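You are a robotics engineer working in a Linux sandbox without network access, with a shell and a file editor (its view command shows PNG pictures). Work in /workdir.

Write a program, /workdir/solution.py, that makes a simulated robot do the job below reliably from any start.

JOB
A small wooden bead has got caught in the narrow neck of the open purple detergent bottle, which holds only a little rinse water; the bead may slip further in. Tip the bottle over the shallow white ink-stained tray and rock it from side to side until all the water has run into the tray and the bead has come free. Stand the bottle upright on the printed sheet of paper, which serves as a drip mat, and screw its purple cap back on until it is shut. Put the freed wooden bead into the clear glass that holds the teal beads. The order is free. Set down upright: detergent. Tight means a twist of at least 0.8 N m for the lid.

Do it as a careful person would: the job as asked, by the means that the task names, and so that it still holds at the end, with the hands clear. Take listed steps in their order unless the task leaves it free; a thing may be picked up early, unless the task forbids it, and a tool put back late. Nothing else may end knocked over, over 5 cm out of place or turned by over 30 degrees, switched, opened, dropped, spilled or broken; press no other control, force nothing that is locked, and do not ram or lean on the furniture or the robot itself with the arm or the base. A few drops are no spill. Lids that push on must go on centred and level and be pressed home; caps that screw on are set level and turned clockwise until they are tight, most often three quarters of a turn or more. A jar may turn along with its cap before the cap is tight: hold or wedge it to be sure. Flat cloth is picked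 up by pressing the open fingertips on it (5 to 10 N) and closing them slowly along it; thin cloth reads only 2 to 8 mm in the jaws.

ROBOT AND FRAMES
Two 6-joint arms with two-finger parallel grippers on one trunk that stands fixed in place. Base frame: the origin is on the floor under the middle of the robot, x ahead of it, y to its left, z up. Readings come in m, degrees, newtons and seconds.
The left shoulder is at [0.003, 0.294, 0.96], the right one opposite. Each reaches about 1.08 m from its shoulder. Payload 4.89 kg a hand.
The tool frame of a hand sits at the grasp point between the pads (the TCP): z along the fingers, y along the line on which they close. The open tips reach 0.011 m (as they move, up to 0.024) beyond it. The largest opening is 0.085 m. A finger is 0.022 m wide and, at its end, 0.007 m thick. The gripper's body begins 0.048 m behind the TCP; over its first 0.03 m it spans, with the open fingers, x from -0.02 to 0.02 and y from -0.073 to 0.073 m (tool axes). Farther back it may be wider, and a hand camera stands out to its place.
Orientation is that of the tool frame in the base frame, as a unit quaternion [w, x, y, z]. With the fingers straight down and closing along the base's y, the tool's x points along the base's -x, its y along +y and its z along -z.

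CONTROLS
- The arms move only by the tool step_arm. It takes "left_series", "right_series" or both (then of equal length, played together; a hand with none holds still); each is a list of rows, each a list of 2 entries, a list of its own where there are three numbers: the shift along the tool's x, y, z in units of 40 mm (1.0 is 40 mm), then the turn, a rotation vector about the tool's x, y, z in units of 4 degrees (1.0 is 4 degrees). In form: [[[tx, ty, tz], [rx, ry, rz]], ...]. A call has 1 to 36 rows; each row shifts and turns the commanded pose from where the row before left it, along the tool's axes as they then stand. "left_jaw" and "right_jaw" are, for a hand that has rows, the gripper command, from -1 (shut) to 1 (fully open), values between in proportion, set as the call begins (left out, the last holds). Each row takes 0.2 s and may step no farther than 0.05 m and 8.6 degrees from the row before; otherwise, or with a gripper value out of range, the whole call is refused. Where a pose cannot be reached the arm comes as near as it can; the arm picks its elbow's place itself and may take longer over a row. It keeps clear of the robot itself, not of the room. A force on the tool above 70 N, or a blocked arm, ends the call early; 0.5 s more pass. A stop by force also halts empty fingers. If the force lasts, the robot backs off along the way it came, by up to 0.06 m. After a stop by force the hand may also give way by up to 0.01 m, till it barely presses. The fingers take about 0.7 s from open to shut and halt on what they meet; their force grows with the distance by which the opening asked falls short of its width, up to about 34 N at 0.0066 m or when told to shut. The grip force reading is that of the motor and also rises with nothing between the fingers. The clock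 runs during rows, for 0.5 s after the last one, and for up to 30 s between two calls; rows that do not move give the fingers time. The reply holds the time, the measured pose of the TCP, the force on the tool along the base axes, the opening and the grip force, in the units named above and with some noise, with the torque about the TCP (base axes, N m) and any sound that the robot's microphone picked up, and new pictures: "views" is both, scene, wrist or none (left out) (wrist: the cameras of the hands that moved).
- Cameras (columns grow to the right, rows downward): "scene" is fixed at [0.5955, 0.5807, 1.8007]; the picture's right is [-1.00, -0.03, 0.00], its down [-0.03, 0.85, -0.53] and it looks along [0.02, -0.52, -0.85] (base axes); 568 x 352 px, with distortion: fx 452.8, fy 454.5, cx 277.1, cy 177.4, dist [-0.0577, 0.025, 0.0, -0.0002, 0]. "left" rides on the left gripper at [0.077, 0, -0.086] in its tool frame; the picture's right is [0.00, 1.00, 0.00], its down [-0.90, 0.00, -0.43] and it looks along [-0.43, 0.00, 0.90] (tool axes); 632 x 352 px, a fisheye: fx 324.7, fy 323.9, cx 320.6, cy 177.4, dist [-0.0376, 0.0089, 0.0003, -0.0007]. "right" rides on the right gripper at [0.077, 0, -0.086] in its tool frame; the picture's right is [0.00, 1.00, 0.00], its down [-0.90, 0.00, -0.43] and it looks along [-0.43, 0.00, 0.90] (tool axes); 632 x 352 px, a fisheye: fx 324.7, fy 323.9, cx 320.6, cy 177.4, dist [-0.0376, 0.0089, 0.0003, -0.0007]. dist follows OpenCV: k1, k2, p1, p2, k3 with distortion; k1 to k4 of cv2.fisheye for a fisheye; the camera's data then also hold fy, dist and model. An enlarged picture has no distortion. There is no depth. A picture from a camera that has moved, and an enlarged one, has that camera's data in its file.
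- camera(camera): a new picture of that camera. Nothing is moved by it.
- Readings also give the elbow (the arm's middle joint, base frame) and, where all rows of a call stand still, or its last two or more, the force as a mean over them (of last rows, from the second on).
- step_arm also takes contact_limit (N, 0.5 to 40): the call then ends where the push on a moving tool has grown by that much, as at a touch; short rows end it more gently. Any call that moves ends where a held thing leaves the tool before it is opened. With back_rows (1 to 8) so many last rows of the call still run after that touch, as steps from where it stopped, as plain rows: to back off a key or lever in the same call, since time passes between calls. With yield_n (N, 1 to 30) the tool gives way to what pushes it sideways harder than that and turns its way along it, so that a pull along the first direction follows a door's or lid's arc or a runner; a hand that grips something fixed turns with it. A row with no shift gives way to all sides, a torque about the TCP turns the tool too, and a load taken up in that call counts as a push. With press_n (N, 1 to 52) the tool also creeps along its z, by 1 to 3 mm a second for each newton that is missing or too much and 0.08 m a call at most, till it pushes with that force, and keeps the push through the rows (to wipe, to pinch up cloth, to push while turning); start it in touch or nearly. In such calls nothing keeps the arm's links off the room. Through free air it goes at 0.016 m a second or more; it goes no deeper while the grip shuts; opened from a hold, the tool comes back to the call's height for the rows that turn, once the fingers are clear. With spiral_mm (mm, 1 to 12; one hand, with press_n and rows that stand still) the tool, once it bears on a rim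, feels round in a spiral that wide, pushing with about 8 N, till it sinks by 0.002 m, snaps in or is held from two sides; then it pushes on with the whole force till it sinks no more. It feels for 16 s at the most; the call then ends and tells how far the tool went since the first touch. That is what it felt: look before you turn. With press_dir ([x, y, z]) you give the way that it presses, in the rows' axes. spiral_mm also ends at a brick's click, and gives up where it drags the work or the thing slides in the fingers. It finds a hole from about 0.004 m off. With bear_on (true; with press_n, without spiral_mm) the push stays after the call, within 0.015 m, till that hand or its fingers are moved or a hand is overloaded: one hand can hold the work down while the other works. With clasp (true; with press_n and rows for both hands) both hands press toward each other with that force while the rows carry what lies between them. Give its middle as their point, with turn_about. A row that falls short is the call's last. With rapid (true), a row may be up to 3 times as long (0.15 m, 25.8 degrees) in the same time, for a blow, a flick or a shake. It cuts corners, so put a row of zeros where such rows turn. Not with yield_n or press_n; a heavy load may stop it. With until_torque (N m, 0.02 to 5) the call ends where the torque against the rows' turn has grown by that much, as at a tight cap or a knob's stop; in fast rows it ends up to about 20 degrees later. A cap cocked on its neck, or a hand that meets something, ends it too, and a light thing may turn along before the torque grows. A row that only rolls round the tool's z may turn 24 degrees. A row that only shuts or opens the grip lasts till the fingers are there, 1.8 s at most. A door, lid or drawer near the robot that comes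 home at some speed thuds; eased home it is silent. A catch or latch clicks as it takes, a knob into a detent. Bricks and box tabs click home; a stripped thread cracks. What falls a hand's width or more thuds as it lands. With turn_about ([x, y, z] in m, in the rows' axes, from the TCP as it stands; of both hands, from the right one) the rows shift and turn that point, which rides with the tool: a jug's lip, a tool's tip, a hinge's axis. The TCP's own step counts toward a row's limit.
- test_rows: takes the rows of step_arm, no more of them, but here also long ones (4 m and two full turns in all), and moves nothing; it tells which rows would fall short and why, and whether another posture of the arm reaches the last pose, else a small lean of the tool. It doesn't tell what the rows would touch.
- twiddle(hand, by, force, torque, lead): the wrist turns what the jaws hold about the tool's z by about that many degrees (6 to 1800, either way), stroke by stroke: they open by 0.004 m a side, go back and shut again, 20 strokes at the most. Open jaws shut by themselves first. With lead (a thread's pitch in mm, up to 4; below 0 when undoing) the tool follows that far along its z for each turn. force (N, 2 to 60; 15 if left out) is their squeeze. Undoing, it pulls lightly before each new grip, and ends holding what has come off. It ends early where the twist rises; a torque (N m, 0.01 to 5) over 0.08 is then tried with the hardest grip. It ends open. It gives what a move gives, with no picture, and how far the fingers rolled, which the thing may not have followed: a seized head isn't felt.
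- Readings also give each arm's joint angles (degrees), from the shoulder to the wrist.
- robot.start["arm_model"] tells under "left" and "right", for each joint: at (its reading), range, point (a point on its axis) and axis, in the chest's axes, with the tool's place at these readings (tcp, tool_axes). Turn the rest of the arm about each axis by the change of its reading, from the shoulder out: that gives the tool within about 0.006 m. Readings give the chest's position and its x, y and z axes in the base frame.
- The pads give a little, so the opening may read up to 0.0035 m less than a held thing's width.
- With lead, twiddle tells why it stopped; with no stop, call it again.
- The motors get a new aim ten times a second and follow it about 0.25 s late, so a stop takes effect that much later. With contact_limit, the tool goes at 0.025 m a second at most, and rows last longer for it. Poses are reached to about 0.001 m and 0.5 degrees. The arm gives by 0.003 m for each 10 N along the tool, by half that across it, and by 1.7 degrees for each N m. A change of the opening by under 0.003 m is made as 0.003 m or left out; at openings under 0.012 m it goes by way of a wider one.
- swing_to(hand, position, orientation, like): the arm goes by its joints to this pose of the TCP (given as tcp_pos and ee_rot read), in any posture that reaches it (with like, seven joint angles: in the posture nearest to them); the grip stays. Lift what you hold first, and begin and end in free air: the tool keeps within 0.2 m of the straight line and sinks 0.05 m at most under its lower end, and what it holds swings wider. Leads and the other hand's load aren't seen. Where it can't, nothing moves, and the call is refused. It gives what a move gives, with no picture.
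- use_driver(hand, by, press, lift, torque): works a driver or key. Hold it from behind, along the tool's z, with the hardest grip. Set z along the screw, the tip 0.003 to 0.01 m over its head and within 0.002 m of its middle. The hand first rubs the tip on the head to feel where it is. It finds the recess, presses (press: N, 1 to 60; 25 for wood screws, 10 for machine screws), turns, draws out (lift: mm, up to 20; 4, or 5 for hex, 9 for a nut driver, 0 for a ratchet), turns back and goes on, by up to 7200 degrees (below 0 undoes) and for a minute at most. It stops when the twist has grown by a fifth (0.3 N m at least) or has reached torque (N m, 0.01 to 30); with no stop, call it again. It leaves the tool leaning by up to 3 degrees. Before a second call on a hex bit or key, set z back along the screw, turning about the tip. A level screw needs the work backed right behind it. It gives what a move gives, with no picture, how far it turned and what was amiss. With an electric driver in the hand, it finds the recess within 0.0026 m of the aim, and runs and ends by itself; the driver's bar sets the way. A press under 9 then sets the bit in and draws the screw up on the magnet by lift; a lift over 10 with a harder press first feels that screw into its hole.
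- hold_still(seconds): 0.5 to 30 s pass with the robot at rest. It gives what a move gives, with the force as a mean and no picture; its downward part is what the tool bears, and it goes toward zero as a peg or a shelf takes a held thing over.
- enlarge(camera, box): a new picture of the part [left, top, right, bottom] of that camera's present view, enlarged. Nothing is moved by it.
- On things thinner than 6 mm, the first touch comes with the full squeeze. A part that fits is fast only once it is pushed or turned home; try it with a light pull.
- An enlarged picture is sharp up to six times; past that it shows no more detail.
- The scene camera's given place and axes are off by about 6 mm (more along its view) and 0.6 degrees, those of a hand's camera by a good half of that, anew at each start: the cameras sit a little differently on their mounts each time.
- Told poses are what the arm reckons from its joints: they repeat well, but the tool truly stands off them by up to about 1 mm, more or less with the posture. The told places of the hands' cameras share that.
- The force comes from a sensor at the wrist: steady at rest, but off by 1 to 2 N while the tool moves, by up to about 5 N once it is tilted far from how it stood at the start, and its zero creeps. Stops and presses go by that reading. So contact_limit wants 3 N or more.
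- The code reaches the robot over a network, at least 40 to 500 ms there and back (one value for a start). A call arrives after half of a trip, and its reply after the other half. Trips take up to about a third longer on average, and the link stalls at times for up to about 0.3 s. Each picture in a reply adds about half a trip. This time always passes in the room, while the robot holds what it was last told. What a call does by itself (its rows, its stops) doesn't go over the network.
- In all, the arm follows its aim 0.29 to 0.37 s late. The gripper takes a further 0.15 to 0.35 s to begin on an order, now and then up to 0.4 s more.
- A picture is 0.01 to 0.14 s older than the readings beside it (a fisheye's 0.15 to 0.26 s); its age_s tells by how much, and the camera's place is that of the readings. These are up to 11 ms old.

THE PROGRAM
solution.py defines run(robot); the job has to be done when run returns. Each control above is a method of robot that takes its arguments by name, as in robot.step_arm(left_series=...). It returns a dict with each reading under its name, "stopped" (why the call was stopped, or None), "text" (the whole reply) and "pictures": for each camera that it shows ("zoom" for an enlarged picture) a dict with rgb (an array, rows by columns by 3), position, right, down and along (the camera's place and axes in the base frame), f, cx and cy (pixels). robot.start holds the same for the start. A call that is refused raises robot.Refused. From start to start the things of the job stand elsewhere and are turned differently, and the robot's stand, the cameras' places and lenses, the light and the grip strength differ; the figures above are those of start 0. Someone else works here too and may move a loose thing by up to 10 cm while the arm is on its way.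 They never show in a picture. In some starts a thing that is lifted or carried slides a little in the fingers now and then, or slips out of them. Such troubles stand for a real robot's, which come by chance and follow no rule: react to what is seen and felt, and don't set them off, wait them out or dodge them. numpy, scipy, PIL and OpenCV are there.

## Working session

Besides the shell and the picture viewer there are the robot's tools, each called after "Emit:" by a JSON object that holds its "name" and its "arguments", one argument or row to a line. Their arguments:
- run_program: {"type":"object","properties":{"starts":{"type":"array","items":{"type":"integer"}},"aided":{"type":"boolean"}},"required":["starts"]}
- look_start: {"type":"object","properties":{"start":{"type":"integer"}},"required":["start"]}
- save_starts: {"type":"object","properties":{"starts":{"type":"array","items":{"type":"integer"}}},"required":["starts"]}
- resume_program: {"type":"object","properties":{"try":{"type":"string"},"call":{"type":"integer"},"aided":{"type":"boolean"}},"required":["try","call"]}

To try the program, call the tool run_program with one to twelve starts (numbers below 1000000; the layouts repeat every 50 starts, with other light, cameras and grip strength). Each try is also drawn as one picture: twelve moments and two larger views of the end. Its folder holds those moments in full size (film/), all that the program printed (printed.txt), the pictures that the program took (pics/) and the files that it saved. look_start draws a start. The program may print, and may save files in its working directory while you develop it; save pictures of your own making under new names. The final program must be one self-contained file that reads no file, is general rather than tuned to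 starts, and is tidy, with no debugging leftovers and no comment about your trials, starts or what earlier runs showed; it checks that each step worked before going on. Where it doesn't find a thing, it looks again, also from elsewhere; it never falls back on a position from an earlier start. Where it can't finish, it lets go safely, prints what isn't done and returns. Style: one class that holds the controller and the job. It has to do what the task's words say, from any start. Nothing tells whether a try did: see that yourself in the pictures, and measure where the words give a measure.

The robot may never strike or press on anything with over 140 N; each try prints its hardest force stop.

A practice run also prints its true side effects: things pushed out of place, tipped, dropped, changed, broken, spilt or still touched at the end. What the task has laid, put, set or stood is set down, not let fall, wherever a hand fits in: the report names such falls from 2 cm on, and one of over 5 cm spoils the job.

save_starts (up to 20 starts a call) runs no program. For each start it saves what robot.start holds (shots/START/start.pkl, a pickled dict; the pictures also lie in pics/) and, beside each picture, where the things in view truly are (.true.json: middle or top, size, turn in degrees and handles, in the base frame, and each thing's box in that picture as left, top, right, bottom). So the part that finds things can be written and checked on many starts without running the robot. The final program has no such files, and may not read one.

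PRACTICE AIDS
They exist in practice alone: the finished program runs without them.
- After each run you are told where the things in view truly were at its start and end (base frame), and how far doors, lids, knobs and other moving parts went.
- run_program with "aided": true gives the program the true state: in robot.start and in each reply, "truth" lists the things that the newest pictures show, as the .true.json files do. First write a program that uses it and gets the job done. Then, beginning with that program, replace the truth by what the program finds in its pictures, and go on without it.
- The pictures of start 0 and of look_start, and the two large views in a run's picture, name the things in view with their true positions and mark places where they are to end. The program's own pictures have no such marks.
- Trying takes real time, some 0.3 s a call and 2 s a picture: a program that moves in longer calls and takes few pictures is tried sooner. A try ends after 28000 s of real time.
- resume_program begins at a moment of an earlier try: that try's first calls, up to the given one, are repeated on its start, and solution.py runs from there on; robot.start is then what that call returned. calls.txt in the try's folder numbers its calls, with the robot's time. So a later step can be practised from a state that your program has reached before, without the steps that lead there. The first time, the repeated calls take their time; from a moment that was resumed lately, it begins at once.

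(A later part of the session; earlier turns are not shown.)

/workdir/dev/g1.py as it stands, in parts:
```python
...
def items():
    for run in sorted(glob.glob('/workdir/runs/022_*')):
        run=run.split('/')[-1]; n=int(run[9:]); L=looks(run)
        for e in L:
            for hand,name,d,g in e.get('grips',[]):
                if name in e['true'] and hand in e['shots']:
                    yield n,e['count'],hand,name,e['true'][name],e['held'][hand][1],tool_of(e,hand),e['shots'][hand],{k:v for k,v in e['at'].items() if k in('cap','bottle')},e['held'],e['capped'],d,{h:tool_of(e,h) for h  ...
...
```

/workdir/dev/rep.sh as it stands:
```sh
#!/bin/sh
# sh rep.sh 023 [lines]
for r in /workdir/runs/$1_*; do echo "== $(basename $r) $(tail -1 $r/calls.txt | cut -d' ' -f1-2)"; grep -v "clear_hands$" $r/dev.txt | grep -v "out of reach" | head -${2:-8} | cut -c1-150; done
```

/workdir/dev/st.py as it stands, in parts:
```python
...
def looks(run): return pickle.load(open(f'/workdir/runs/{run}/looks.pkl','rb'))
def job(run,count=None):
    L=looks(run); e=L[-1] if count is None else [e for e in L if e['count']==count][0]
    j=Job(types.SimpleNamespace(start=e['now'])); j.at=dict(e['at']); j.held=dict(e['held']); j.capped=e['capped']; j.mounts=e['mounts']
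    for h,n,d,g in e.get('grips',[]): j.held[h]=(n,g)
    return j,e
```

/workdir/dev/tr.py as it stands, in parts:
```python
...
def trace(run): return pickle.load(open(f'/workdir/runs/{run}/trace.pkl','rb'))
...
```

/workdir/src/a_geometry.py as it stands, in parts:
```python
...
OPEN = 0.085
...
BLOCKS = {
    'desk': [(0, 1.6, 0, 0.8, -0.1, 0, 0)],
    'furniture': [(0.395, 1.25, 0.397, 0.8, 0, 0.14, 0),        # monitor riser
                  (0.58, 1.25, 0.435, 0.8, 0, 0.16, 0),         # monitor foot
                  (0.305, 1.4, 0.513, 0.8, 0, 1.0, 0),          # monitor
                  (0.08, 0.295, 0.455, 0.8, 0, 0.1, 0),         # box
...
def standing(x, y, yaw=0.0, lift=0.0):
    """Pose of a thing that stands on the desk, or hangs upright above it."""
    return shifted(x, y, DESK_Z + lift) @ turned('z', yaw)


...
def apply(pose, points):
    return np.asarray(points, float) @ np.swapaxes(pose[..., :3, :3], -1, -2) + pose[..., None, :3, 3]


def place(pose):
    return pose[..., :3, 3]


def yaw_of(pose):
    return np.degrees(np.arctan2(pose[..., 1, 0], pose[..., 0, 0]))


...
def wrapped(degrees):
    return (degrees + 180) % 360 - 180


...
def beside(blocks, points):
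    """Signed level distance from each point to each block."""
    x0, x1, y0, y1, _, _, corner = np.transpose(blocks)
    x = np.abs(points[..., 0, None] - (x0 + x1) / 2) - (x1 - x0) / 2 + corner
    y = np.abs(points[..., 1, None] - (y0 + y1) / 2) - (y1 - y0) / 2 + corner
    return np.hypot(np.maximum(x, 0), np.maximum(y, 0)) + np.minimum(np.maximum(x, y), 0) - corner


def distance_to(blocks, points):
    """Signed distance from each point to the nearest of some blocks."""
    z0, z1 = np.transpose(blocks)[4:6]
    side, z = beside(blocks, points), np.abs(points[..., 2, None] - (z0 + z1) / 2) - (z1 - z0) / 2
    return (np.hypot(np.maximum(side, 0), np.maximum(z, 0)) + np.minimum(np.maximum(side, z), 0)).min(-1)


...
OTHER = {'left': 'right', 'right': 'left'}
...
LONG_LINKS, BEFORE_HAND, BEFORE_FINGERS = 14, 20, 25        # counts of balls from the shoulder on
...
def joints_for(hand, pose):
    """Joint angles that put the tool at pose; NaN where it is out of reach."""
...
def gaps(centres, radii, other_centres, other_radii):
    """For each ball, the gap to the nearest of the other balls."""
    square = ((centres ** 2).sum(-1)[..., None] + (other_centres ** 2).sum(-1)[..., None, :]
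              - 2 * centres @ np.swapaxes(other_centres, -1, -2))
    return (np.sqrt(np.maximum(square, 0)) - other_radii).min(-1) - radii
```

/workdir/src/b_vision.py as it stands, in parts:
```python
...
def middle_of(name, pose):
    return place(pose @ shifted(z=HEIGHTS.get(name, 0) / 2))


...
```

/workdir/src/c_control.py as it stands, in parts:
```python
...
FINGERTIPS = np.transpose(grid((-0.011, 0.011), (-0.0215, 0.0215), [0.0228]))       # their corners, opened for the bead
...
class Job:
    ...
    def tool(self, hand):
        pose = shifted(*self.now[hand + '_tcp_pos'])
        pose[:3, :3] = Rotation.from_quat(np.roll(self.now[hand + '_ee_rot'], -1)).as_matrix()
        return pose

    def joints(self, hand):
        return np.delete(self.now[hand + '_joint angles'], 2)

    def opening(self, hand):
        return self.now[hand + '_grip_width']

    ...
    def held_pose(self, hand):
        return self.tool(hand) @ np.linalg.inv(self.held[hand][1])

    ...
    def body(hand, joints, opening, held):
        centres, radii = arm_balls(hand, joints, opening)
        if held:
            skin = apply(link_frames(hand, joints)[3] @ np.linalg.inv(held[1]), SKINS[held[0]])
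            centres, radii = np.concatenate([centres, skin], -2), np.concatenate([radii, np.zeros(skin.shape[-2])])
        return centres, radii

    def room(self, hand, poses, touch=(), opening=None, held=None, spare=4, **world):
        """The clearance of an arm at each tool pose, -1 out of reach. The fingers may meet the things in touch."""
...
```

Emit:
{"name": "run_program", "arguments": {
  "starts": [7,11,16,37,38,39,35,21,1,12,13,19],
  "aided": true
}}

```text
start 7: the program ran to its end; ended at 380 s after 150 calls; force stops 0; side effects: none; picture: runs/035_start7/film.png
truly, at the start (base frame, m): laundry detergent middle [0.882, -0.009, 0.881], turned 45.0 degrees; mixing tray middle [0.754, 0.378, 0.748], turned -8.0 degrees; paper sheet middle [1.047, -0.177, 0.74], its own corners [[0.87, -0.187, 0.74], [1.012, -0.35, 0.74], [1.223, -0.167, 0.74], [1.081, -0.004, 0.74]], 100% lying open; wooden bead middle [0.875, -0.016, 0.99], turned -46.0 degrees; bead jar middle [0.549, 0.309, 0.786], turned -26.0 degrees
truly, at the end (base frame, m): laundry detergent middle [1.04, -0.178, 0.882], turned -140.0 degrees; mixing tray middle [0.754, 0.378, 0.748], turned -8.0 degrees; paper sheet middle [1.048, -0.176, 0.74], its own corners [[0.872, -0.187, 0.74], [1.014, -0.349, 0.74], [1.224, -0.166, 0.74], [1.082, -0.003, 0.74]], 100% lying open; wooden bead middle [0.535, 0.308, 0.766], turned -66.0 degrees; bead jar middle [0.549, 0.309, 0.786], turned -26.0 degrees

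start 11: the program ran to its end; ended at 380 s after 151 calls; force stops 0; side effects: none; picture: runs/035_start11/film.png
truly, at the start (base frame, m): laundry detergent middle [0.906, 0.036, 0.881], turned 121.0 degrees; mixing tray middle [0.523, 0.19, 0.748], turned 116.0 degrees; paper sheet middle [1.011, -0.212, 0.74], its own corners [[0.835, -0.222, 0.74], [0.977, -0.385, 0.74], [1.187, -0.202, 0.74], [1.046, -0.039, 0.74]], 100% lying open; wooden bead middle [0.911, 0.027, 0.99], turned 31.0 degrees; bead jar middle [0.491, 0.386, 0.786], turned 20.0 degrees
truly, at the end (base frame, m): laundry detergent middle [1.009, -0.215, 0.882], turned -139.0 degrees; mixing tray middle [0.523, 0.19, 0.748], turned 116.0 degrees; paper sheet middle [1.012, -0.211, 0.74], its own corners [[0.836, -0.221, 0.74], [0.977, -0.384, 0.74], [1.188, -0.202, 0.74], [1.047, -0.039, 0.74]], 100% lying open; wooden bead middle [0.496, 0.385, 0.766], turned -177.0 degrees; bead jar middle [0.491, 0.386, 0.786], turned 20.0 degrees

start 16: the program ran to its end; ended at 387 s after 137 calls; force stops 0; side effects: none; picture: runs/035_start16/film.png
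truly, at the start (base frame, m): laundry detergent middle [0.804, -0.118, 0.881], turned 110.0 degrees; mixing tray middle [0.728, 0.14, 0.748], turned 127.0 degrees; paper sheet middle [1.011, -0.212, 0.74], its own corners [[0.835, -0.222, 0.74], [0.977, -0.385, 0.74], [1.187, -0.202, 0.74], [1.046, -0.039, 0.74]], 100% lying open; wooden bead middle [0.807, -0.127, 0.99], turned 20.0 degrees; bead jar middle [0.646, 0.333, 0.786], turned 20.0 degrees
truly, at the end (base frame, m): laundry detergent middle [1.015, -0.212, 0.882], turned -131.0 degrees; mixing tray middle [0.728, 0.14, 0.748], turned 127.0 degrees; paper sheet middle [1.013, -0.212, 0.74], its own corners [[0.837, -0.222, 0.74], [0.979, -0.385, 0.74], [1.189, -0.201, 0.74], [1.047, -0.038, 0.74]], 100% lying open; wooden bead middle [0.713, 0.155, 0.753], turned 159.0 degrees; bead jar middle [0.646, 0.333, 0.786], turned 20.0 degrees; lid middle [1.015, -0.212, 1.007], turned -60.0 degrees; earbud case middle [1.315, -0.219, 0.754], turned -5.0 degrees; desk lamp middle [1.319, -0.318, 0.911], turned -45.0 degrees
Trouble in standing the bottle on the paper: the right arm has no clear way.
Trouble in standing the bottle on the paper: the right arm has no clear way.
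Trouble in standing the bottle on the paper: the right arm has no clear way.
Trouble in standing the bottle on the paper: the right arm has no clear way.
Trouble in standing the bottle on the paper: the right arm has no clear way.
Not done: standing the bottle on the paper; putting the bead into the glass; taking the hands away.

start 37: the program ran to its end; ended at 454 s after 165 calls; force stops 0; side effects: none; picture: runs/035_start37/film.png
truly, at the start (base frame, m): laundry detergent middle [0.82, -0.053, 0.881], turned 23.0 degrees; mixing tray middle [0.689, 0.367, 0.748], turned -163.0 degrees; paper sheet middle [1.011, -0.212, 0.74], its own corners [[0.835, -0.222, 0.74], [0.977, -0.385, 0.74], [1.187, -0.202, 0.74], [1.046, -0.039, 0.74]], 100% lying open; wooden bead middle [0.81, -0.057, 0.99], turned -67.0 degrees; bead jar middle [0.525, 0.26, 0.786], turned 104.0 degrees
truly, at the end (base frame, m): laundry detergent middle [1.0, -0.221, 0.882], turned -139.0 degrees; mixing tray middle [0.689, 0.368, 0.748], turned -163.0 degrees; paper sheet middle [1.01, -0.213, 0.74], its own corners [[0.834, -0.223, 0.74], [0.976, -0.386, 0.74], [1.187, -0.203, 0.74], [1.045, -0.04, 0.74]], 100% lying open; wooden bead middle [0.512, 0.253, 0.767], turned -21.0 degrees; bead jar middle [0.525, 0.26, 0.786], turned 104.0 degrees

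start 38: the program ran to its end; ended at 356 s after 152 calls; force stops 0; side effects: none; picture: runs/035_start38/film.png
truly, at the start (base frame, m): laundry detergent middle [0.904, -0.008, 0.881], turned 158.0 degrees; mixing tray middle [0.638, 0.081, 0.748], turned 50.0 degrees; paper sheet middle [1.011, -0.212, 0.74], its own corners [[0.835, -0.222, 0.74], [0.977, -0.385, 0.74], [1.187, -0.202, 0.74], [1.046, -0.039, 0.74]], 100% lying open; wooden bead middle [0.913, -0.012, 0.99], turned 68.0 degrees; bead jar middle [0.528, 0.257, 0.786], turned -16.0 degrees
truly, at the end (base frame, m): laundry detergent middle [1.008, -0.213, 0.882], turned -141.0 degrees; mixing tray middle [0.639, 0.08, 0.748], turned 51.0 degrees; paper sheet middle [1.013, -0.211, 0.74], its own corners [[0.836, -0.221, 0.74], [0.978, -0.384, 0.74], [1.189, -0.202, 0.74], [1.047, -0.039, 0.74]], 100% lying open; wooden bead middle [0.526, 0.246, 0.767], turned -47.0 degrees; bead jar middle [0.528, 0.257, 0.786], turned -16.0 degrees

start 39: the program ran to its end; ended at 391 s after 156 calls; force stops 0; side effects: none; picture: runs/035_start39/film.png
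truly, at the start (base frame, m): laundry detergent middle [0.933, 0.059, 0.881], turned 26.0 degrees; mixing tray middle [0.759, 0.247, 0.748], turned 158.0 degrees; paper sheet middle [1.011, -0.212, 0.74], its own corners [[0.835, -0.222, 0.74], [0.977, -0.385, 0.74], [1.187, -0.202, 0.74], [1.046, -0.039, 0.74]], 100% lying open; wooden bead middle [0.924, 0.055, 0.99], turned -64.0 degrees; bead jar middle [0.517, 0.268, 0.786], turned 137.0 degrees
truly, at the end (base frame, m): laundry detergent middle [0.99, -0.24, 0.882], turned -141.0 degrees; mixing tray middle [0.76, 0.247, 0.748], turned 158.0 degrees; paper sheet middle [1.012, -0.212, 0.74], its own corners [[0.836, -0.22, 0.74], [0.977, -0.384, 0.74], [1.188, -0.203, 0.74], [1.048, -0.039, 0.74]], 100% lying open; wooden bead middle [0.51, 0.289, 0.768], turned 7.0 degrees; bead jar middle [0.517, 0.268, 0.786], turned 137.0 degrees

start 35: the program ran to its end; ended at 392 s after 151 calls; force stops 0; side effects: none; picture: runs/035_start35/film.png
truly, at the start (base frame, m): laundry detergent middle [0.89, -0.104, 0.881], turned -58.0 degrees; mixing tray middle [0.728, 0.278, 0.748], turned 135.0 degrees; paper sheet middle [1.047, -0.247, 0.74], its own corners [[0.87, -0.258, 0.74], [1.012, -0.421, 0.74], [1.223, -0.237, 0.74], [1.081, -0.074, 0.74]], 100% lying open; wooden bead middle [0.885, -0.095, 0.99], turned -148.0 degrees; bead jar middle [0.528, 0.26, 0.786], turned -93.0 degrees
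truly, at the end (base frame, m): laundry detergent middle [1.038, -0.261, 0.882], turned -139.0 degrees; mixing tray middle [0.728, 0.278, 0.748], turned 135.0 degrees; paper sheet middle [1.046, -0.247, 0.74], its own corners [[0.87, -0.258, 0.74], [1.012, -0.421, 0.74], [1.222, -0.237, 0.74], [1.08, -0.074, 0.74]], 100% lying open; wooden bead middle [0.52, 0.257, 0.765], turned -67.0 degrees; bead jar middle [0.528, 0.26, 0.786], turned -93.0 degrees; cassette tape middle [0.332, 0.573, 0.765], turned -33.0 degrees

start 21: the program ran to its end; ended at 463 s after 156 calls; force stops 0; side effects: none; picture: runs/035_start21/film.png
truly, at the start (base frame, m): laundry detergent middle [0.827, -0.08, 0.881], turned -97.0 degrees; mixing tray middle [0.836, 0.187, 0.748], turned -71.0 degrees; paper sheet middle [1.011, -0.212, 0.74], its own corners [[0.835, -0.222, 0.74], [0.977, -0.385, 0.74], [1.187, -0.202, 0.74], [1.046, -0.039, 0.74]], 100% lying open; wooden bead middle [0.829, -0.07, 0.99], turned 173.0 degrees; bead jar middle [0.583, 0.378, 0.786], turned -27.0 degrees
truly, at the end (base frame, m): laundry detergent middle [1.002, -0.225, 0.882], turned -139.0 degrees; mixing tray middle [0.836, 0.189, 0.748], turned -71.0 degrees; paper sheet middle [1.011, -0.212, 0.74], its own corners [[0.835, -0.222, 0.74], [0.976, -0.385, 0.74], [1.187, -0.202, 0.74], [1.045, -0.039, 0.74]], 100% lying open; wooden bead middle [0.584, 0.371, 0.767], turned -148.0 degrees; bead jar middle [0.583, 0.378, 0.786], turned -27.0 degrees

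start 1: the program ran to its end; ended at 596 s after 278 calls; force stops 0; side effects: none; picture: runs/035_start1/film.png
truly, at the start (base frame, m): laundry detergent middle [0.832, 0.126, 0.881], turned 161.0 degrees; mixing tray middle [0.592, 0.238, 0.748], turned 89.0 degrees; paper sheet middle [1.047, -0.177, 0.74], its own corners [[0.87, -0.187, 0.74], [1.012, -0.35, 0.74], [1.223, -0.167, 0.74], [1.081, -0.004, 0.74]], 100% lying open; wooden bead middle [0.841, 0.123, 0.99], turned 71.0 degrees; bead jar middle [0.635, 0.431, 0.786], turned 171.0 degrees
truly, at the end (base frame, m): laundry detergent middle [1.049, -0.179, 0.882], turned -141.0 degrees; mixing tray middle [0.6, 0.264, 0.748], turned 80.0 degrees; paper sheet middle [1.047, -0.177, 0.74], its own corners [[0.871, -0.187, 0.74], [1.012, -0.35, 0.74], [1.223, -0.167, 0.74], [1.081, -0.004, 0.74]], 100% lying open; wooden bead middle [0.635, 0.44, 0.766], turned -63.0 degrees; bead jar middle [0.635, 0.431, 0.786], turned 171.0 degrees
Trouble in putting the bead into the glass: could not pick up the bead.

start 12: the program ran to its end; ended at 62 s after 24 calls; force stops 0; side effects: none; picture: runs/035_start12/film.png
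truly, at the start (base frame, m): laundry detergent middle [0.859, 0.04, 0.881], turned 74.0 degrees; mixing tray middle [0.643, 0.416, 0.748], turned 137.0 degrees; paper sheet middle [1.011, -0.212, 0.74], its own corners [[0.835, -0.222, 0.74], [0.977, -0.385, 0.74], [1.187, -0.202, 0.74], [1.046, -0.039, 0.74]], 100% lying open; wooden bead middle [0.856, 0.031, 0.99], turned -16.0 degrees; bead jar middle [0.485, 0.376, 0.786], turned -127.0 degrees
truly, at the end (base frame, m): laundry detergent middle [0.856, 0.041, 0.881], turned -173.0 degrees; mixing tray middle [0.643, 0.416, 0.748], turned 137.0 degrees; paper sheet middle [1.011, -0.212, 0.74], its own corners [[0.835, -0.222, 0.74], [0.977, -0.385, 0.74], [1.187, -0.202, 0.74], [1.046, -0.039, 0.74]], 100% lying open; wooden bead middle [0.846, 0.043, 0.99], turned -177.0 degrees; bead jar middle [0.485, 0.376, 0.786], turned -127.0 degrees; lid middle [0.686, -0.021, 0.76], turned -45.0 degrees
Trouble in emptying the bottle into the tray: the left arm has no clear way.
Trouble in emptying the bottle into the tray: the left arm has no clear way.
Trouble in emptying the bottle into the tray: the left arm has no clear way.
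Trouble in emptying the bottle into the tray: the left arm has no clear way.
Trouble in emptying the bottle into the tray: the left arm has no clear way.
Not done: emptying the bottle into the tray; screwing the cap on; standing the bottle on the paper; putting the bead into the glass; taking the hands away.

start 13: the program ran to its end; ended at 401 s after 155 calls; force stops 0; side effects: none; picture: runs/035_start13/film.png
truly, at the start (base frame, m): laundry detergent middle [0.984, 0.079, 0.881], turned 33.0 degrees; mixing tray middle [0.824, 0.166, 0.748], turned -143.0 degrees; paper sheet middle [1.082, -0.212, 0.74], its own corners [[0.906, -0.222, 0.74], [1.047, -0.385, 0.74], [1.258, -0.202, 0.74], [1.116, -0.039, 0.74]], 100% lying open; wooden bead middle [0.976, 0.074, 0.99], turned -57.0 degrees; bead jar middle [0.741, 0.349, 0.786], turned -53.0 degrees
truly, at the end (base frame, m): laundry detergent middle [1.082, -0.209, 0.882], turned -149.0 degrees; mixing tray middle [0.824, 0.166, 0.748], turned -143.0 degrees; paper sheet middle [1.085, -0.211, 0.74], its own corners [[0.909, -0.221, 0.74], [1.05, -0.384, 0.74], [1.261, -0.202, 0.74], [1.12, -0.038, 0.74]], 100% lying open; wooden bead middle [0.742, 0.353, 0.766], turned 89.0 degrees; bead jar middle [0.741, 0.349, 0.786], turned -53.0 degrees

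start 19: the program ran to its end; ended at 582 s after 228 calls; force stops 0; side effects: none; picture: runs/035_start19/film.png
truly, at the start (base frame, m): laundry detergent middle [0.969, 0.04, 0.881], turned 27.0 degrees; mixing tray middle [0.677, 0.222, 0.748], turned -63.0 degrees; paper sheet middle [1.011, -0.212, 0.74], its own corners [[0.835, -0.222, 0.74], [0.977, -0.385, 0.74], [1.187, -0.202, 0.74], [1.046, -0.039, 0.74]], 100% lying open; wooden bead middle [0.961, 0.036, 0.99], turned -63.0 degrees; bead jar middle [0.487, 0.292, 0.786], turned -25.0 degrees
truly, at the end (base frame, m): laundry detergent middle [1.006, -0.212, 0.882], turned -139.0 degrees; mixing tray middle [0.677, 0.222, 0.748], turned -63.0 degrees; paper sheet middle [1.012, -0.211, 0.74], its own corners [[0.836, -0.221, 0.74], [0.977, -0.384, 0.74], [1.188, -0.202, 0.74], [1.047, -0.038, 0.74]], 100% lying open; wooden bead middle [0.479, 0.282, 0.767], turned -86.0 degrees; bead jar middle [0.487, 0.292, 0.786], turned -25.0 degrees
Trouble in screwing the cap on: the left arm was stopped (stopped in row 12 (left hand): the held thing left the tool; the commanded pose is now the measured one).
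```

```bash
cd /workdir; sh dev/rep.sh 035 14; cat dev/st.py; cat dev/tr.py
```

```text
== 035_start1 278 595.8
[48 118s] MOVED bottle right [-1. -6. -1.] tilt 90 empty_bottle/pour/tip
[102 262s] TEXT cap_bottle/seat_cap ['stopped in row 10 (left hand): it sank and bears again, or is held from two sides; the commanded pose is now the
[102 262s] MOVED cap left [ 0. -0. -5.] tilt 0 cap_bottle/seat_cap
[110 276s] tight True -101 1.08 0.2452 spirals 1
[142 348s] TEXT take_bead/pinch_bead/pinch_bead/set_jaws ['stopped in row 2 (left hand): the held thing left the tool; the commanded pose is now the m
[142 348s] pinch False [43. 32.] over 18.1 w 0.0 pitch 90
[143 350s] MOVED tray None [ 5. 14.  0.] tilt 0 move_bead/take_bead/set_jaws
[153 367s] pinch False [44. 32.] over 17.8 w 0.0 pitch 90
[164 385s] pinch False [43. 31.] over 17.8 w 0.0 pitch 90
[165 388s] MOVED tray None [4. 9. 0.] tilt 0 move_bead/take_bead/set_jaws
[175 404s] pinch False [50. 31.] over 17.8 w 0.0 pitch 90
[176 407s] MOVED tray None [-10.  -8.   0.] tilt 0 move_bead/take_bead/set_jaws
[186 423s] pinch False [49. 33.] over 18.0 w 0.0 pitch 90
[197 440s] TEXT take_bead/pinch_bead/pinch_bead/set_jaws ['stopped in row 2 (left hand): the held thing left the tool; the commanded pose is now the m
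== 035_start11 151 380.1
[109 284s] tight True -101 1.12 0.2475 spirals 0
[140 356s] pinch True [22.  4.] over 4.2 w 0.0204 pitch 90
== 035_start12 24 62.2
[18 46s] MOVED bottle left [14.  2. 14.] tilt 0 _bottle/take_handle/turn_bottle/transfer
== 035_start13 155 400.7
[59 146s] MOVED bottle right [ 1.  5. -1.] tilt 143 empty_bottle/pour/tip
[66 177s] MOVED bottle right [-1. -5.  0.] tilt 1 empty_bottle/pour/tip
[111 288s] tight True -98 1.09 0.248 spirals 0
[144 376s] pinch True [20. 32.] over 4.6 w 0.018 pitch 90
== 035_start16 137 386.6
[4 7s] OFF tray [-14.   6.   0.] 0 0.53
[4 7s] OFF glass [-10.   2.   0.] 0 0.75
[51 134s] MOVED bottle right [ 2. -5. -1.] tilt 111 empty_bottle/pour/tip
[67 195s] MOVED bottle right [-3. -5. -1.] tilt 1 empty_bottle/stand_bottle/carry_to_any
[103 296s] TEXT cap_bottle/seat_cap ['stopped in row 10 (left hand): it sank and bears again, or is held from two sides; the commanded pose is now the
[111 312s] tight True -101 1.08 0.2471 spirals 1
[124 357s] MOVED bottle right [-4.  3. -1.] tilt 2 and_on_paper/carry_to_paper/carry_to_any
== 035_start19 228 582.1
[4 6s] MISS bottle 0.4
[4 6s] MISS cap 0.46
[26 66s] MOVED bottle left [0. 2. 5.] tilt 1 _bottle/take_handle/turn_bottle/transfer
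[43 108s] OFF cap [-9. -2. -0.] 0 0.72
[49 121s] GRIP right bottle  [-3. -0.  6.]
[50 128s] MOVED bottle right [-5.  0. -1.] tilt 4 empty_bottle/pour
[52 128s] GRIP right bottle  [-0.  3.  9.]
[55 135s] GRIP right bottle  [-4.  6.  1.]
[56 139s] MOVED bottle right [ 1. -5. -1.] tilt 90 empty_bottle/pour/tip
[74 195s] GRIP right bottle  [-2.  3.  9.]
[76 200s] GRIP right bottle  [-2.  3.  9.]
[95 246s] TEXT cap_bottle/bring_cap/go_to_any ['heard: thud', 'stopped in row 12 (left hand): the held thing left the tool; the commanded pose is now 
[95 246s] MOVED cap left [  17. -151.  226.] tilt 0 cap_bottle/bring_cap/go_to_any
[101 263s] MISS cap 0
== 035_start21 156 462.5
[36 100s] GRIP right bottle  [-3.  4.  6.]
[40 110s] GRIP right bottle  [-2.  5.  7.]
[43 118s] GRIP right bottle  [-4.  5.  9.]
[46 126s] GRIP right bottle  [-5.  5. -2.]
[53 146s] GRIP right bottle  [-6. -0. -3.]
[56 152s] GRIP right bottle  [-6. -1. -4.]
[59 160s] GRIP right bottle  [-6. -3. -3.]
[62 178s] MOVED bottle right [ 3. -5.  0.] tilt 160 empty_bottle/pour
[65 193s] GRIP right bottle  [-7.  3.  8.]
[66 198s] MOVED bottle right [-4. -3. -1.] tilt 5 stand_bottle/carry_to_any/view/go_to_any
[68 204s] GRIP right bottle  [-6.  1.  6.]
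[104 321s] TEXT cap_bottle/seat_cap ['stopped in row 10 (left hand): it sank and bears again, or is held from two sides; the commanded pose is now the
[112 338s] tight True -101 1.11 0.2473 spirals 1
[124 377s] MOVED bottle right [-6.  2. -1.] tilt 6 and_on_paper/carry_to_paper/carry_to_any
== 035_start35 151 391.9
[41 106s] MOVED bottle right [-8.  1. -1.] tilt 4 empty_bottle/pour
[44 114s] MOVED bottle right [-2. -5. -1.] tilt 71 empty_bottle/pour/tip
[66 183s] MOVED bottle right [-6. -4. -4.] tilt 4 empty_bottle/stand_bottle/carry_to_any
[99 261s] GRIP left cap kept [-0. -1. -0.]
[108 285s] tight True -98 1.03 0.2467 spirals 0
[140 367s] pinch True [-16.  29.] over 4.6 w 0.0188 pitch 90
== 035_start37 165 453.8
[54 153s] MOVED bottle right [ 3.  8. -1.] tilt 107 empty_bottle/pour
[67 201s] MOVED bottle right [-4.  7. -2.] tilt 1 empty_bottle/pour/tip
[104 302s] TEXT cap_bottle/seat_cap ['stopped in row 10 (left hand): it sank and bears again, or is held from two sides; the commanded pose is now the
[112 318s] tight True -102 1.03 0.2466 spirals 1
[123 358s] MOVED bottle right [-6.  4. -1.] tilt 5 and_on_paper/carry_to_paper/carry_to_any
[143 402s] pinch False [-42.  38.] over 19.6 w 0.0 pitch 90
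[154 425s] pinch True [-26.  37.] over 5.0 w 0.0176 pitch 90
== 035_start38 152 356.4
[58 132s] OFF tray [23.  3.  0.] 0 0.38
[61 138s] OFF tray [23.  3.  0.] 0 0.39
[65 161s] MOVED bottle right [ 2. -5. -1.] tilt 84 empty_bottle/pour/tip
[66 168s] MOVED bottle right [ -7. -12.  -4.] tilt 3 empty_bottle/pour/tip
[67 168s] GRIP right bottle  [ 3.  1. 16.]
[69 178s] MOVED bottle right [-5.  0. -1.] tilt 3 empty_bottle/stand_bottle/carry_to_any
[103 252s] TEXT cap_bottle/seat_cap ['stopped in row 10 (left hand): it sank and bears again, or is held from two sides; the commanded pose is now the
[110 264s] tight True -98 0.99 0.2459 spirals 1
[135 321s] OFF tray [26.  0.  0.] 0 0.4
[141 332s] pinch True [-1. 41.] over 4.6 w 0.0179 pitch 90
== 035_start39 156 391.4
[39 95s] GRIP right bottle  [-3. -2.  7.]
[43 104s] GRIP right bottle  [-1. -2.  7.]
[46 109s] GRIP right bottle  [-1. -4.  8.]
[65 164s] MOVED bottle right [6. 5. 1.] tilt 158 empty_bottle/pour
[67 175s] MOVED bottle right [ 4.  5. -1.] tilt 54 empty_bottle/pour/tip
[69 181s] GRIP right bottle  [-3. -5.  6.]
[70 187s] MOVED bottle right [-10.  -1.  -1.] tilt 3 empty_bottle/stand_bottle/carry_to_any
[71 187s] GRIP right bottle  [-1. -3.  7.]
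[114 293s] tight True -104 1.04 0.2467 spirals 0
[120 306s] OFF paper [-16. -23.   0.] 0 0.51
[124 317s] MOVED bottle right [-4.  4. -2.] tilt 3 and_on_paper/carry_to_paper/carry_to_any
[145 365s] pinch True [ 17. -25.] over 4.2 w 0.0181 pitch 90
== 035_start7 150 379.6
[51 133s] TEXT empty_bottle/pour/tip ['heard: thud']
[101 270s] TEXT cap_bottle/seat_cap ['stopped in row 10 (left hand): it sank and bears again, or is held from two sides; the commanded pose is now the
[109 284s] tight True -101 1.01 0.2471 spirals 1
[139 355s] pinch True [ 47. -11.] over 4.8 w 0.018 pitch 90
"""rebuild a Job from a logged look"""
import pickle,glob,numpy as np,types
src=''.join(open('/workdir/src/'+f).read() for f in ('a_geometry.py','b_vision.py','c_control.py','e_job.py'))
G={}; exec(compile(src,'sol','exec'),G); globals().update({k:v for k,v in G.items() if not k.startswith('__')})
np.set_printoptions(suppress=True,precision=3,linewidth=190)
def looks(run): return pickle.load(open(f'/workdir/runs/{run}/looks.pkl','rb'))
def job(run,count=None):
    L=looks(run); e=L[-1] if count is None else [e for e in L if e['count']==count][0]
    j=Job(types.SimpleNamespace(start=e['now'])); j.at=dict(e['at']); j.held=dict(e['held']); j.capped=e['capped']; j.mounts=e['mounts']
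    for h,n,d,g in e.get('grips',[]): j.held[h]=(n,g)
    return j,e
import pickle,sys,numpy as np
np.set_printoptions(suppress=True,precision=2,linewidth=200)
def trace(run): return pickle.load(open(f'/workdir/runs/{run}/trace.pkl','rb'))
if __name__=='__main__':
    run,a,b,h=sys.argv[1],int(sys.argv[2]),int(sys.argv[3]),sys.argv[4]
    for t in trace(run):
        n=t['now']
        if a<=t['count']<=b and not t['where'].endswith('look'):
            b_=[x for x in n.get('truth') or [] if x['name']==(sys.argv[5] if len(sys.argv)>5 else 'laundry detergent')]
            print(t['count'],'%.0f'%n['t'],t['where'][-24:],np.round(n[h+'_tcp_pos'],3).tolist(),'F',np.array(n[h+'_force']),'M',np.array(n[h+'_moment']),'w',n[h+'_grip_width'],n[h+'_gripper_force'],(b_[0]['centre'],b_[0].get('tilt')) if b_ else '')
```

```bash
cd /workdir/dev; export OMP_NUM_THREADS=1; python3 tr.py 035_start12 10 24 left | cut -c1-230; cat ../runs/035_start12/dev.txt; python3 tr.py 035_start16 118 137 right | cut -c1-230;  tail -12 ../runs/035_start16/dev.txt; cat dbg.py
```

```text
10 25 nsfer/reach_for/set_jaws [0.783, 0.075, 1.114] F [ 0.7 -0.1 -2.5] M [-0.01  0.   -0.03] w 0.0851 0.0 ([0.859, 0.04, 0.881], 0)
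11 29 sfer/reach_for/go_to_any [0.845, 0.093, 1.074] F [-0.1 -0.9 -2. ] M [-0.03 -0.05  0.  ] w 0.0851 0.0 ([0.859, 0.04, 0.881], 0)
13 32 bottle/transfer/close_on [0.852, 0.056, 1.025] F [-0.1 -0.9 -1.7] M [-0.01 -0.03  0.01] w 0.0851 0.1 ([0.859, 0.04, 0.881], 0)
14 35 bottle/transfer/close_on [0.857, 0.039, 1.0] F [-0.1 -0.6 -2.1] M [-0.07 -0.04  0.  ] w 0.0851 0.1 ([0.859, 0.04, 0.881], 0)
15 37 ansfer/close_on/set_jaws [0.857, 0.039, 1.001] F [ 0.3 -1.2  0.7] M [-0.05 -0.03  0.03] w 0.054 30.8 ([0.858, 0.04, 0.881], 0)
16 39 dle/turn_bottle/transfer [0.857, 0.039, 1.02] F [-0.2 -0.9 -3.9] M [-0.05 -0.06  0.  ] w 0.054 29.5 ([0.858, 0.04, 0.9], 0)
18 46 dle/turn_bottle/transfer [0.857, 0.04, 1.022] F [ 0.  -0.6 -0.2] M [-0.35  0.11 -0.09] w 0.0514 30.0 ([0.853, 0.043, 0.882], 0)
19 51 dle/turn_bottle/transfer [0.862, 0.041, 1.021] F [ 1.1  0.  -0.5] M [-0.01 -0.06 -0.01] w 0.0514 29.4 ([0.859, 0.04, 0.881], 0)
21 55 /transfer/set_down/hover [0.882, 0.058, 1.037] F [ 1.   0.3 -3.9] M [0.08 0.01 0.  ] w 0.0511 28.9 ([0.869, 0.049, 0.899], 5)
22 57 sfer/set_down/touch_down [0.882, 0.059, 1.024] F [ 1.4  0.1 -2.5] M [ 0.11 -0.09  0.03] w 0.0511 29.0 ([0.869, 0.049, 0.886], 5)
23 60 set_down/let_go/set_jaws [0.882, 0.059, 1.024] F [ 1.1  0.4 -2.2] M [0.07 0.04 0.03] w 0.0851 0.1 ([0.856, 0.041, 0.881], 0)
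24 62 transfer/set_down/let_go [0.85, 0.026, 1.102] F [ 1.1  0.6 -2.2] M [0.04 0.06 0.02] w 0.0851 0.1 ([0.856, 0.041, 0.881], 0)
[18 46s] MOVED bottle left [14.  2. 14.] tilt 0 _bottle/take_handle/turn_bottle/transfer
[24 62s] clear_hands
[24 62s] clear_hands
[24 62s] clear_hands
[24 62s] clear_hands
[24 62s] clear_hands
119 339 _paper/lift_bottle/hover [0.467, 0.233, 0.917] F [ 4.2  6.6 -3.7] M [ 0.01 -0.03  0.18] w 0.0241 32.8 ([0.491, 0.294, 0.902], 0)
121 341 _paper/lift_bottle/hover [0.467, 0.231, 0.916] F [ 4.7  6.5 -3.3] M [-0.03  0.    0.27] w 0.0241 32.4 ([0.492, 0.292, 0.901], 1)
122 344 ry_to_any/view/go_to_any [0.467, 0.231, 0.916] F [ 4.6  6.5 -3.5] M [-0.01 -0.01  0.25] w 0.0241 32.5 ([0.491, 0.292, 0.901], 1)
123 351 ry_to_paper/carry_to_any [0.706, -0.026, 0.963] F [ 4.6  6.  -3.6] M [ 0.01 -0.04  0.  ] w 0.0241 32.9 ([0.745, 0.027, 0.948], 1)
124 357 ry_to_paper/carry_to_any [0.974, -0.258, 0.915] F [ 5.2  5.7 -3.5] M [ 0.01 -0.05  0.02] w 0.0235 32.9 ([1.016, -0.209, 0.897], 2)
127 361 _on_paper/set_down/hover [0.975, -0.261, 0.917] F [ 5.5  5.7 -3.4] M [ 0.02 -0.05  0.07] w 0.0235 32.3 ([1.016, -0.211, 0.899], 2)
128 364 aper/set_down/touch_down [0.975, -0.261, 0.9] F [ 5.2  6.  -2.7] M [ 0.   -0.06 -0.01] w 0.0235 32.8 ([1.017, -0.211, 0.883], 1)
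129 367 set_down/let_go/set_jaws [0.974, -0.26, 0.9] F [ 5.4  5.9 -2.3] M [ 0.13 -0.14  0.03] w 0.0853 0.0 ([1.015, -0.212, 0.882], 0)
130 370 on_paper/set_down/let_go [0.926, -0.336, 0.905] F [ 5.2  5.9 -2. ] M [ 0.09 -0.1   0.  ] w 0.0853 0.1 ([1.015, -0.212, 0.882], 0)
133 380 ear_hands/park/go_to_any [0.926, -0.336, 0.905] F [ 4.9  5.9 -1.5] M [ 0.04 -0.09 -0.02] w 0.0853 0.0 ([1.015, -0.212, 0.882], 0)
134 382 ear_hands/park/go_to_any [0.926, -0.336, 0.905] F [ 5.   5.9 -1.7] M [ 0.06 -0.1  -0.02] w 0.0853 0.0 ([1.015, -0.212, 0.882], 0)
135 383 ear_hands/park/go_to_any [0.926, -0.336, 0.905] F [ 5.2  5.8 -1.6] M [ 0.06 -0.1   0.01] w 0.0853 0.1 ([1.015, -0.212, 0.882], 0)
136 385 ear_hands/park/go_to_any [0.926, -0.336, 0.905] F [ 5.1  5.8 -1.6] M [ 0.06 -0.1   0.01] w 0.0853 0.1 ([1.015, -0.212, 0.882], 0)
137 387 ear_hands/park/go_to_any [0.926, -0.336, 0.905] F [ 4.9  5.8 -1.7] M [ 0.06 -0.09 -0.03] w 0.0853 0.0 ([1.015, -0.212, 0.882], 0)
[4 7s] OFF glass [-10.   2.   0.] 0 0.75
[51 134s] MOVED bottle right [ 2. -5. -1.] tilt 111 empty_bottle/pour/tip
[67 195s] MOVED bottle right [-3. -5. -1.] tilt 1 empty_bottle/stand_bottle/carry_to_any
[103 296s] TEXT cap_bottle/seat_cap ['stopped in row 10 (left hand): it sank and bears again, or is held from two sides; the commanded pose is now the measured one']
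[111 312s] tight True -101 1.08 0.2471 spirals 1
[112 315s] TEXT cap_bottle/let_go/set_jaws ["left hand out of reach, approached as far as the arm can: row 1 (row 1: the arm can't take that pose from this posture; short by 0"]
[124 357s] MOVED bottle right [-4.  3. -1.] tilt 2 and_on_paper/carry_to_paper/carry_to_any
[132 370s] clear_hands
[133 380s] clear_hands
[134 382s] clear_hands
[135 383s] clear_hands
[136 385s] clear_hands
from fake import *
import cv2
def why(j,hand,poses,opening=None,held=None,other=None,things=None,skip=()):
    q=joints_for(hand,poses); 
    if not allowed(q).all(): return 'joints '+str(q[~allowed(q)][0].round())
    held=held or j.held[hand]
    c,r=j.body(hand,q,j.opening(hand) if opening is None else opening,held); out=[]
    for name,P in {**j.at,**(things or {})}.items():
        if name in BLOCKS and name not in skip:
            d=distance_to(BLOCKS[name],apply(np.linalg.inv(P),c))-r
            if name=='desk': d[:,32:]=1
            i=np.unravel_index(d.argmin(),d.shape); out.append((round(float(d.min()),3),name,int(i[0]),int(i[1])))
    d=gaps(c[:,BEFORE_HAND:],r[BEFORE_HAND:],c[:,:LONG_LINKS],r[:LONG_LINKS])+.015; out.append((round(float(d.min()),3),'self'))
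    if other is not None:
        f,fr=j.body(OTHER[hand],other,OPEN,None); d=gaps(c,r,f.reshape(-1,3),np.tile(fr,len(other))); i=np.unravel_index(d.argmin(),d.shape); out.append((round(float(d.min()),3),'other',int(i[0]),int(i[1])))
    return sorted(out)[:2]
def topview(j,extra=(),scale=450):
    im=np.full((int(.75*scale),int(1.2*scale),3),255,np.uint8); inv=np.linalg.inv(j.at['desk'])
    def px(P): L=apply(inv,P); return np.stack([(L[...,0]+.05)*scale,(.6-L[...,1])*scale],-1).astype(np.int32)
    for name,P in j.at.items():
        if name in BLOCKS and name!='robot':
            for b in BLOCKS[name]:
                cv2.polylines(im,[px(apply(P,[(b[0],b[2],0),(b[1],b[2],0),(b[1],b[3],0),(b[0],b[3],0)]))],True,{'tray':(0,0,255),'glass':(0,160,160),'bottle':(160,0,160),'cap':(160,0,160)}.get(name,(0,0,0)))
    for pts,col in extra:
        for p in px(pts).reshape(-1,2): cv2.circle(im,tuple(int(v) for v in p),1,col,-1)
    return im
def job(n):
    f=Fake(n); j=Job(f); j.survey(); return f,j
```

```bash
cd /workdir/dev; export OMP_NUM_THREADS=1; cat > d1.py <<'EOF'
from st import *
from tr import trace
def why(j,hand,poses,opening=None):
    q=joints_for(hand,poses); out=[('q',q[0].round())]
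    c,r=j.body(hand,q,j.opening(hand) if opening is None else opening,j.held[hand])
    for name,P in j.at.items():
        if name in BLOCKS:
            d=distance_to(BLOCKS[name],apply(np.linalg.inv(P),c))-r
            i=np.unravel_index(d.argmin(),d.shape); out.append((round(float(d.min()),3),name,int(i[1])))
    d=gaps(c[:,BEFORE_HAND:],r[BEFORE_HAND:],c[:,:LONG_LINKS],r[:LONG_LINKS])+.015; out.append((round(float(d.min()),3),'self'))
    f,fr=j.body(OTHER[hand],j.joints(OTHER[hand])[None],OPEN,None); d=gaps(c,r,f.reshape(-1,3),fr); out.append((round(float(d.min()),3),'other'))
    return out
if __name__=='__main__':
  for run,hand in (('035_start12','left'),('035_start16','right')):
    j,e=job(run); T=trace(run)
    print(run,e['count'],e.get('grips'),e.get('sightings'))
    if j.held[hand]:
        j.now=T[-2]['now']; p=j.held_pose(hand); print('held pose',p); j.at['bottle']=standing(*middle_of('bottle',p)[:2],yaw_of(p)); j.held[hand]=None
    else:
        for s in e.get('sightings',[]):
            if s[0]=='bottle': j.at['bottle']=s[-1]
    j.now=T[-1]['now']; print(j.joints(hand)); print(why(j,hand,j.tool(hand)[None])); print(j.room(hand,j.tool(hand)[None],spare=0))
EOF
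python3 d1.py
```

```text
035_start12 20 [('left', 'bottle', array([ 0.81, -1.02,  2.16]), array([[ 0.74,  0.51, -0.43, -0.01],
       [ 0.44, -0.86, -0.27, -0.01],
       [-0.51,  0.01, -0.86,  0.28],
       [ 0.  ,  0.  ,  0.  ,  1.  ]]))] None
held pose [[-0.97  0.24  0.    0.87]
 [-0.24 -0.97 -0.    0.05]
 [ 0.   -0.    1.    0.75]
 [ 0.    0.    0.    1.  ]]
[ 25.4  62.9   6.4  80.  118.7  66.9]
[('q', array([ 25.,  63.,   7.,  80., 119.,  67.])), (0.08, 'robot', 0), (0.247, 'desk', 0), (0.216, 'furniture', 0), (0.327, 'cap', 25), (0.405, 'tray', 7), (0.28, 'glass', 7), (0.055, 'bottle', 25), (0.068, 'self'), (0.278, 'other')]
[-1.]
035_start16 132 None [('paper', 0.13, np.float32(0.5494146), array([4.2 , 2.81, 0.  ]), 0, array([[ 0.75, -0.66,  0.  ,  1.02],
       [ 0.66,  0.75,  0.  , -0.21],
       [ 0.  ,  0.  ,  1.  ,  0.74],
       [ 0.  ,  0.  ,  0.  ,  1.  ]])), ('bottle', 0.13, np.float64(0.7872340425531915), array([ 1.39, -0.08, -0.5 ]), np.float64(-0.649942275679507), array([[-0.66,  0.75, -0.  ,  1.02],
       [-0.75, -0.66,  0.  , -0.21],
       [-0.  ,  0.  ,  1.  ,  0.74],
       [ 0.  ,  0.  ,  0.  ,  1.  ]]))]
[-19.6  65.1  43.2   4.  -13.5 -13.1]
[('q', array([-20.,  65.,  43.,   4., -13., -13.])), (0.08, 'robot', 0), (0.12, 'desk', 24), (0.078, 'furniture', 9), (0.415, 'tray', 28), (0.642, 'glass', 28), (0.065, 'bottle', 28), (0.143, 'self'), (0.431, 'other')]
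[-1.]
```

```bash
cd /workdir/dev; export OMP_NUM_THREADS=1; grep -n "pinch\|MOVED" ../runs/035_start1/dev.txt | cut -c1-110; cat > d2.py <<'EOF'
from st import *
from tr import trace
import sys,cv2
run=sys.argv[1]
L=looks(run); T=trace(run); ims=[]
for t in T:
    if t['where'].endswith('pinch_bead/touch_down'):
        e=[e for e in L if e['count']<t['count']][-1]; j,_=job(run,e['count']); j.now=t['now']
        tr=e['true']['tray']; b=e['true']['bead']; TT=standing(*tr['centre'][:2],tr['yaw'])
        tips=apply(np.linalg.inv(TT)@j.tool('left'),FINGERTIPS)
        print(t['count'],'tray err',((place(e['at']['tray'])-tr['centre'])*1000).round()[:2],round(wrapped(2*(yaw_of(e['at']['tray'])-tr['yaw']))/2),'bead true',(apply(np.linalg.inv(TT),[b['centre']])[0]*1000).round(),'tips',(tips[:,:2]*1000).round().tolist(),'z',(tips[:,2].min()*1000).round(1),'wall',(-beside(BLOCKS['tray'],tips)[:,0].max()*1000).round(1))
        ims.append(e['shots']['left']['rgb'][60:330,170:470])
cv2.imwrite('/tmp/o.png',np.hstack(ims[:4])[...,::-1])
EOF
python3 d2.py 035_start37; python3 d2.py 035_start38;python3 d2.py 035_start13; python3 d2.py 035_start7;  python3 d2.py 035_start1
```

```text
1:[48 118s] MOVED bottle right [-1. -6. -1.] tilt 90 empty_bottle/pour/tip
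3:[102 262s] MOVED cap left [ 0. -0. -5.] tilt 0 cap_bottle/seat_cap
5:[142 348s] TEXT take_bead/pinch_bead/pinch_bead/set_jaws ['stopped in row 2 (left hand): the held thing left
6:[142 348s] pinch False [43. 32.] over 18.1 w 0.0 pitch 90
7:[143 350s] MOVED tray None [ 5. 14.  0.] tilt 0 move_bead/take_bead/set_jaws
8:[153 367s] pinch False [44. 32.] over 17.8 w 0.0 pitch 90
9:[164 385s] pinch False [43. 31.] over 17.8 w 0.0 pitch 90
10:[165 388s] MOVED tray None [4. 9. 0.] tilt 0 move_bead/take_bead/set_jaws
11:[175 404s] pinch False [50. 31.] over 17.8 w 0.0 pitch 90
12:[176 407s] MOVED tray None [-10.  -8.   0.] tilt 0 move_bead/take_bead/set_jaws
13:[186 423s] pinch False [49. 33.] over 18.0 w 0.0 pitch 90
14:[197 440s] TEXT take_bead/pinch_bead/pinch_bead/set_jaws ['stopped in row 2 (left hand): the held thing lef
15:[197 440s] pinch False [50. 31.] over 17.8 w 0.0 pitch 90
16:[198 443s] MOVED tray None [10.  8.  0.] tilt 0 move_bead/take_bead/set_jaws
17:[208 458s] pinch False [52. 30.] over 17.8 w 0.0 pitch 90
18:[219 481s] pinch False [53. 31.] over 17.7 w 0.0 pitch 90
19:[220 483s] MOVED tray None [12.  7.  0.] tilt 0 move_bead/take_bead/set_jaws
21:[234 511s] pinch False [51. 27.] over 17.9 w 0.0 pitch 90
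22:[235 514s] MOVED tray None [-10.  -3.   0.] tilt 0 move_bead/take_bead/set_jaws
23:[245 530s] pinch False [52. 28.] over 17.8 w 0.0 pitch 90
24:[256 549s] pinch False [46. 28.] over 17.8 w 0.0 pitch 90
25:[267 569s] pinch True [45. 27.] over 4.6 w 0.018 pitch 90
141 tray err [-2. -1.] -1 bead true [ 43. -38.  13.] tips [[61.0, -18.0], [19.0, -28.0], [66.0, -39.0], [24.0, -49.0]] z 16.6 wall 1.0
152 tray err [-3.  1.] 1 bead true [ 28. -37.  12.] tips [[49.0, -21.0], [6.0, -23.0], [50.0, -43.0], [7.0, -45.0]] z 4.7 wall 5.2
139 tray err [26.  0.] 89 bead true [-23. -19.  13.] tips [[-8.0, -42.0], [-8.0, 1.0], [-30.0, -42.0], [-30.0, 1.0]] z 4.5 wall 8.1
142 tray err [-2. -1.] 0 bead true [-18. -32.  12.] tips [[3.0, -16.0], [-40.0, -18.0], [4.0, -38.0], [-39.0, -40.0]] z 4.7 wall 9.7
137 tray err [-3. -0.] 1 bead true [-49.  11.  13.] tips [[-35.0, -12.0], [-34.0, 31.0], [-57.0, -11.0], [-56.0, 32.0]] z 4.5 wall 13.1
140 tray err [-2.  2.] 0 bead true [45. 32. 13.] tips [[21.0, 24.0], [61.0, 10.0], [28.0, 45.0], [68.0, 31.0]] z 16.3 wall 1.6
151 tray err [-2.  1.] -1 bead true [45. 32. 13.] tips [[19.0, 27.0], [58.0, 9.0], [28.0, 47.0], [67.0, 29.0]] z 15.3 wall 3.0
162 tray err [-1.  2.] 1 bead true [45. 33. 13.] tips [[19.0, 27.0], [59.0, 10.0], [28.0, 47.0], [68.0, 30.0]] z 16.1 wall 2.3
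173 tray err [-2.  2.] 1 bead true [51. 33. 13.] tips [[24.0, 35.0], [56.0, 6.0], [39.0, 51.0], [71.0, 22.0]] z 16.5 wall -1.3
184 tray err [-1.  1.] -1 bead true [50. 33. 13.] tips [[23.0, 33.0], [58.0, 8.0], [36.0, 51.0], [71.0, 26.0]] z 16.7 wall -1.1
195 tray err [-1.  2.] 0 bead true [52. 33. 13.] tips [[26.0, 35.0], [56.0, 5.0], [41.0, 51.0], [72.0, 21.0]] z 16.6 wall -1.7
206 tray err [-1.  1.] 0 bead true [53. 32. 13.] tips [[27.0, 38.0], [54.0, 5.0], [44.0, 52.0], [71.0, 19.0]] z 16.8 wall -2.4
217 tray err [0. 1.] 0 bead true [53. 31. 13.] tips [[27.0, 38.0], [55.0, 5.0], [44.0, 52.0], [72.0, 19.0]] z 16.6 wall -1.6
232 tray err [-3.  0.] 0 bead true [53. 31. 13.] tips [[68.0, 15.0], [44.0, 50.0], [50.0, 2.0], [26.0, 38.0]] z 16.7 wall -0.4
243 tray err [-2. -0.] 1 bead true [53. 31. 13.] tips [[67.0, 15.0], [45.0, 52.0], [48.0, 3.0], [26.0, 40.0]] z 16.5 wall -1.6
254 tray err [-2. -0.] 0 bead true [48. 32. 13.] tips [[66.0, 20.0], [33.0, 48.0], [52.0, 3.0], [19.0, 31.0]] z 16.4 wall 2.3
265 tray err [-2. -0.] 0 bead true [48. 32. 13.] tips [[64.0, 20.0], [31.0, 47.0], [50.0, 3.0], [17.0, 30.0]] z 4.6 wall 2.8
```

View /tmp/o.png

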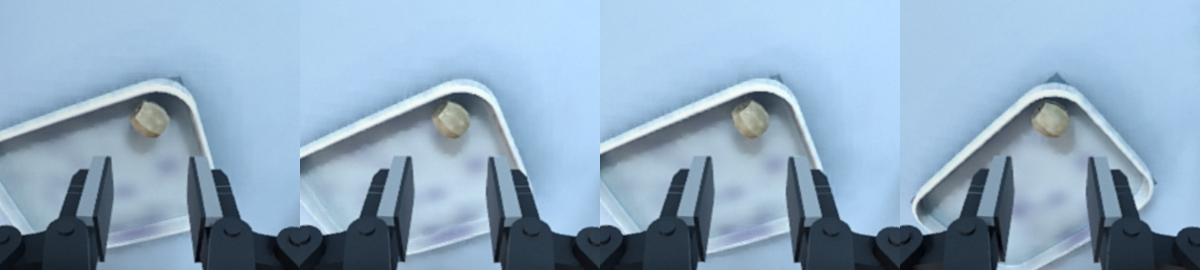

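```bash
cd /workdir/dev; export OMP_NUM_THREADS=1; python3 - <<'EOF'
from tr import *
for t in trace('035_start1'):
    if 137<=t['count']<=156 or 262<=t['count']<=268:
        n=t['now']; b=[x for x in n.get('truth') or [] if x['name'] in('wooden bead','mixing tray')]
        print(t['count'],t['where'][-26:],n['left_tcp_pos'],n['left_force'],n['left_grip_width'],[(x['centre'],x.get('tilt'),x['size']) if x['name'][0]=='w' else x['centre'] for x in b],(n['stopped'] or '')[:60])
EOF
```

```text
137 _bead/pinch_bead/go_to_any [0.5649, 0.2834, 0.8191] [0.3, -0.2, -0.2] 0.0303 [[0.592, 0.238, 0.748], ([0.561, 0.284, 0.753], 90, [0.018, 0.017, 0.016])] Traceback (most recent call last):
  File "<stdin>", line 5, in <module>
KeyError: 'left_tcp_pos'
```

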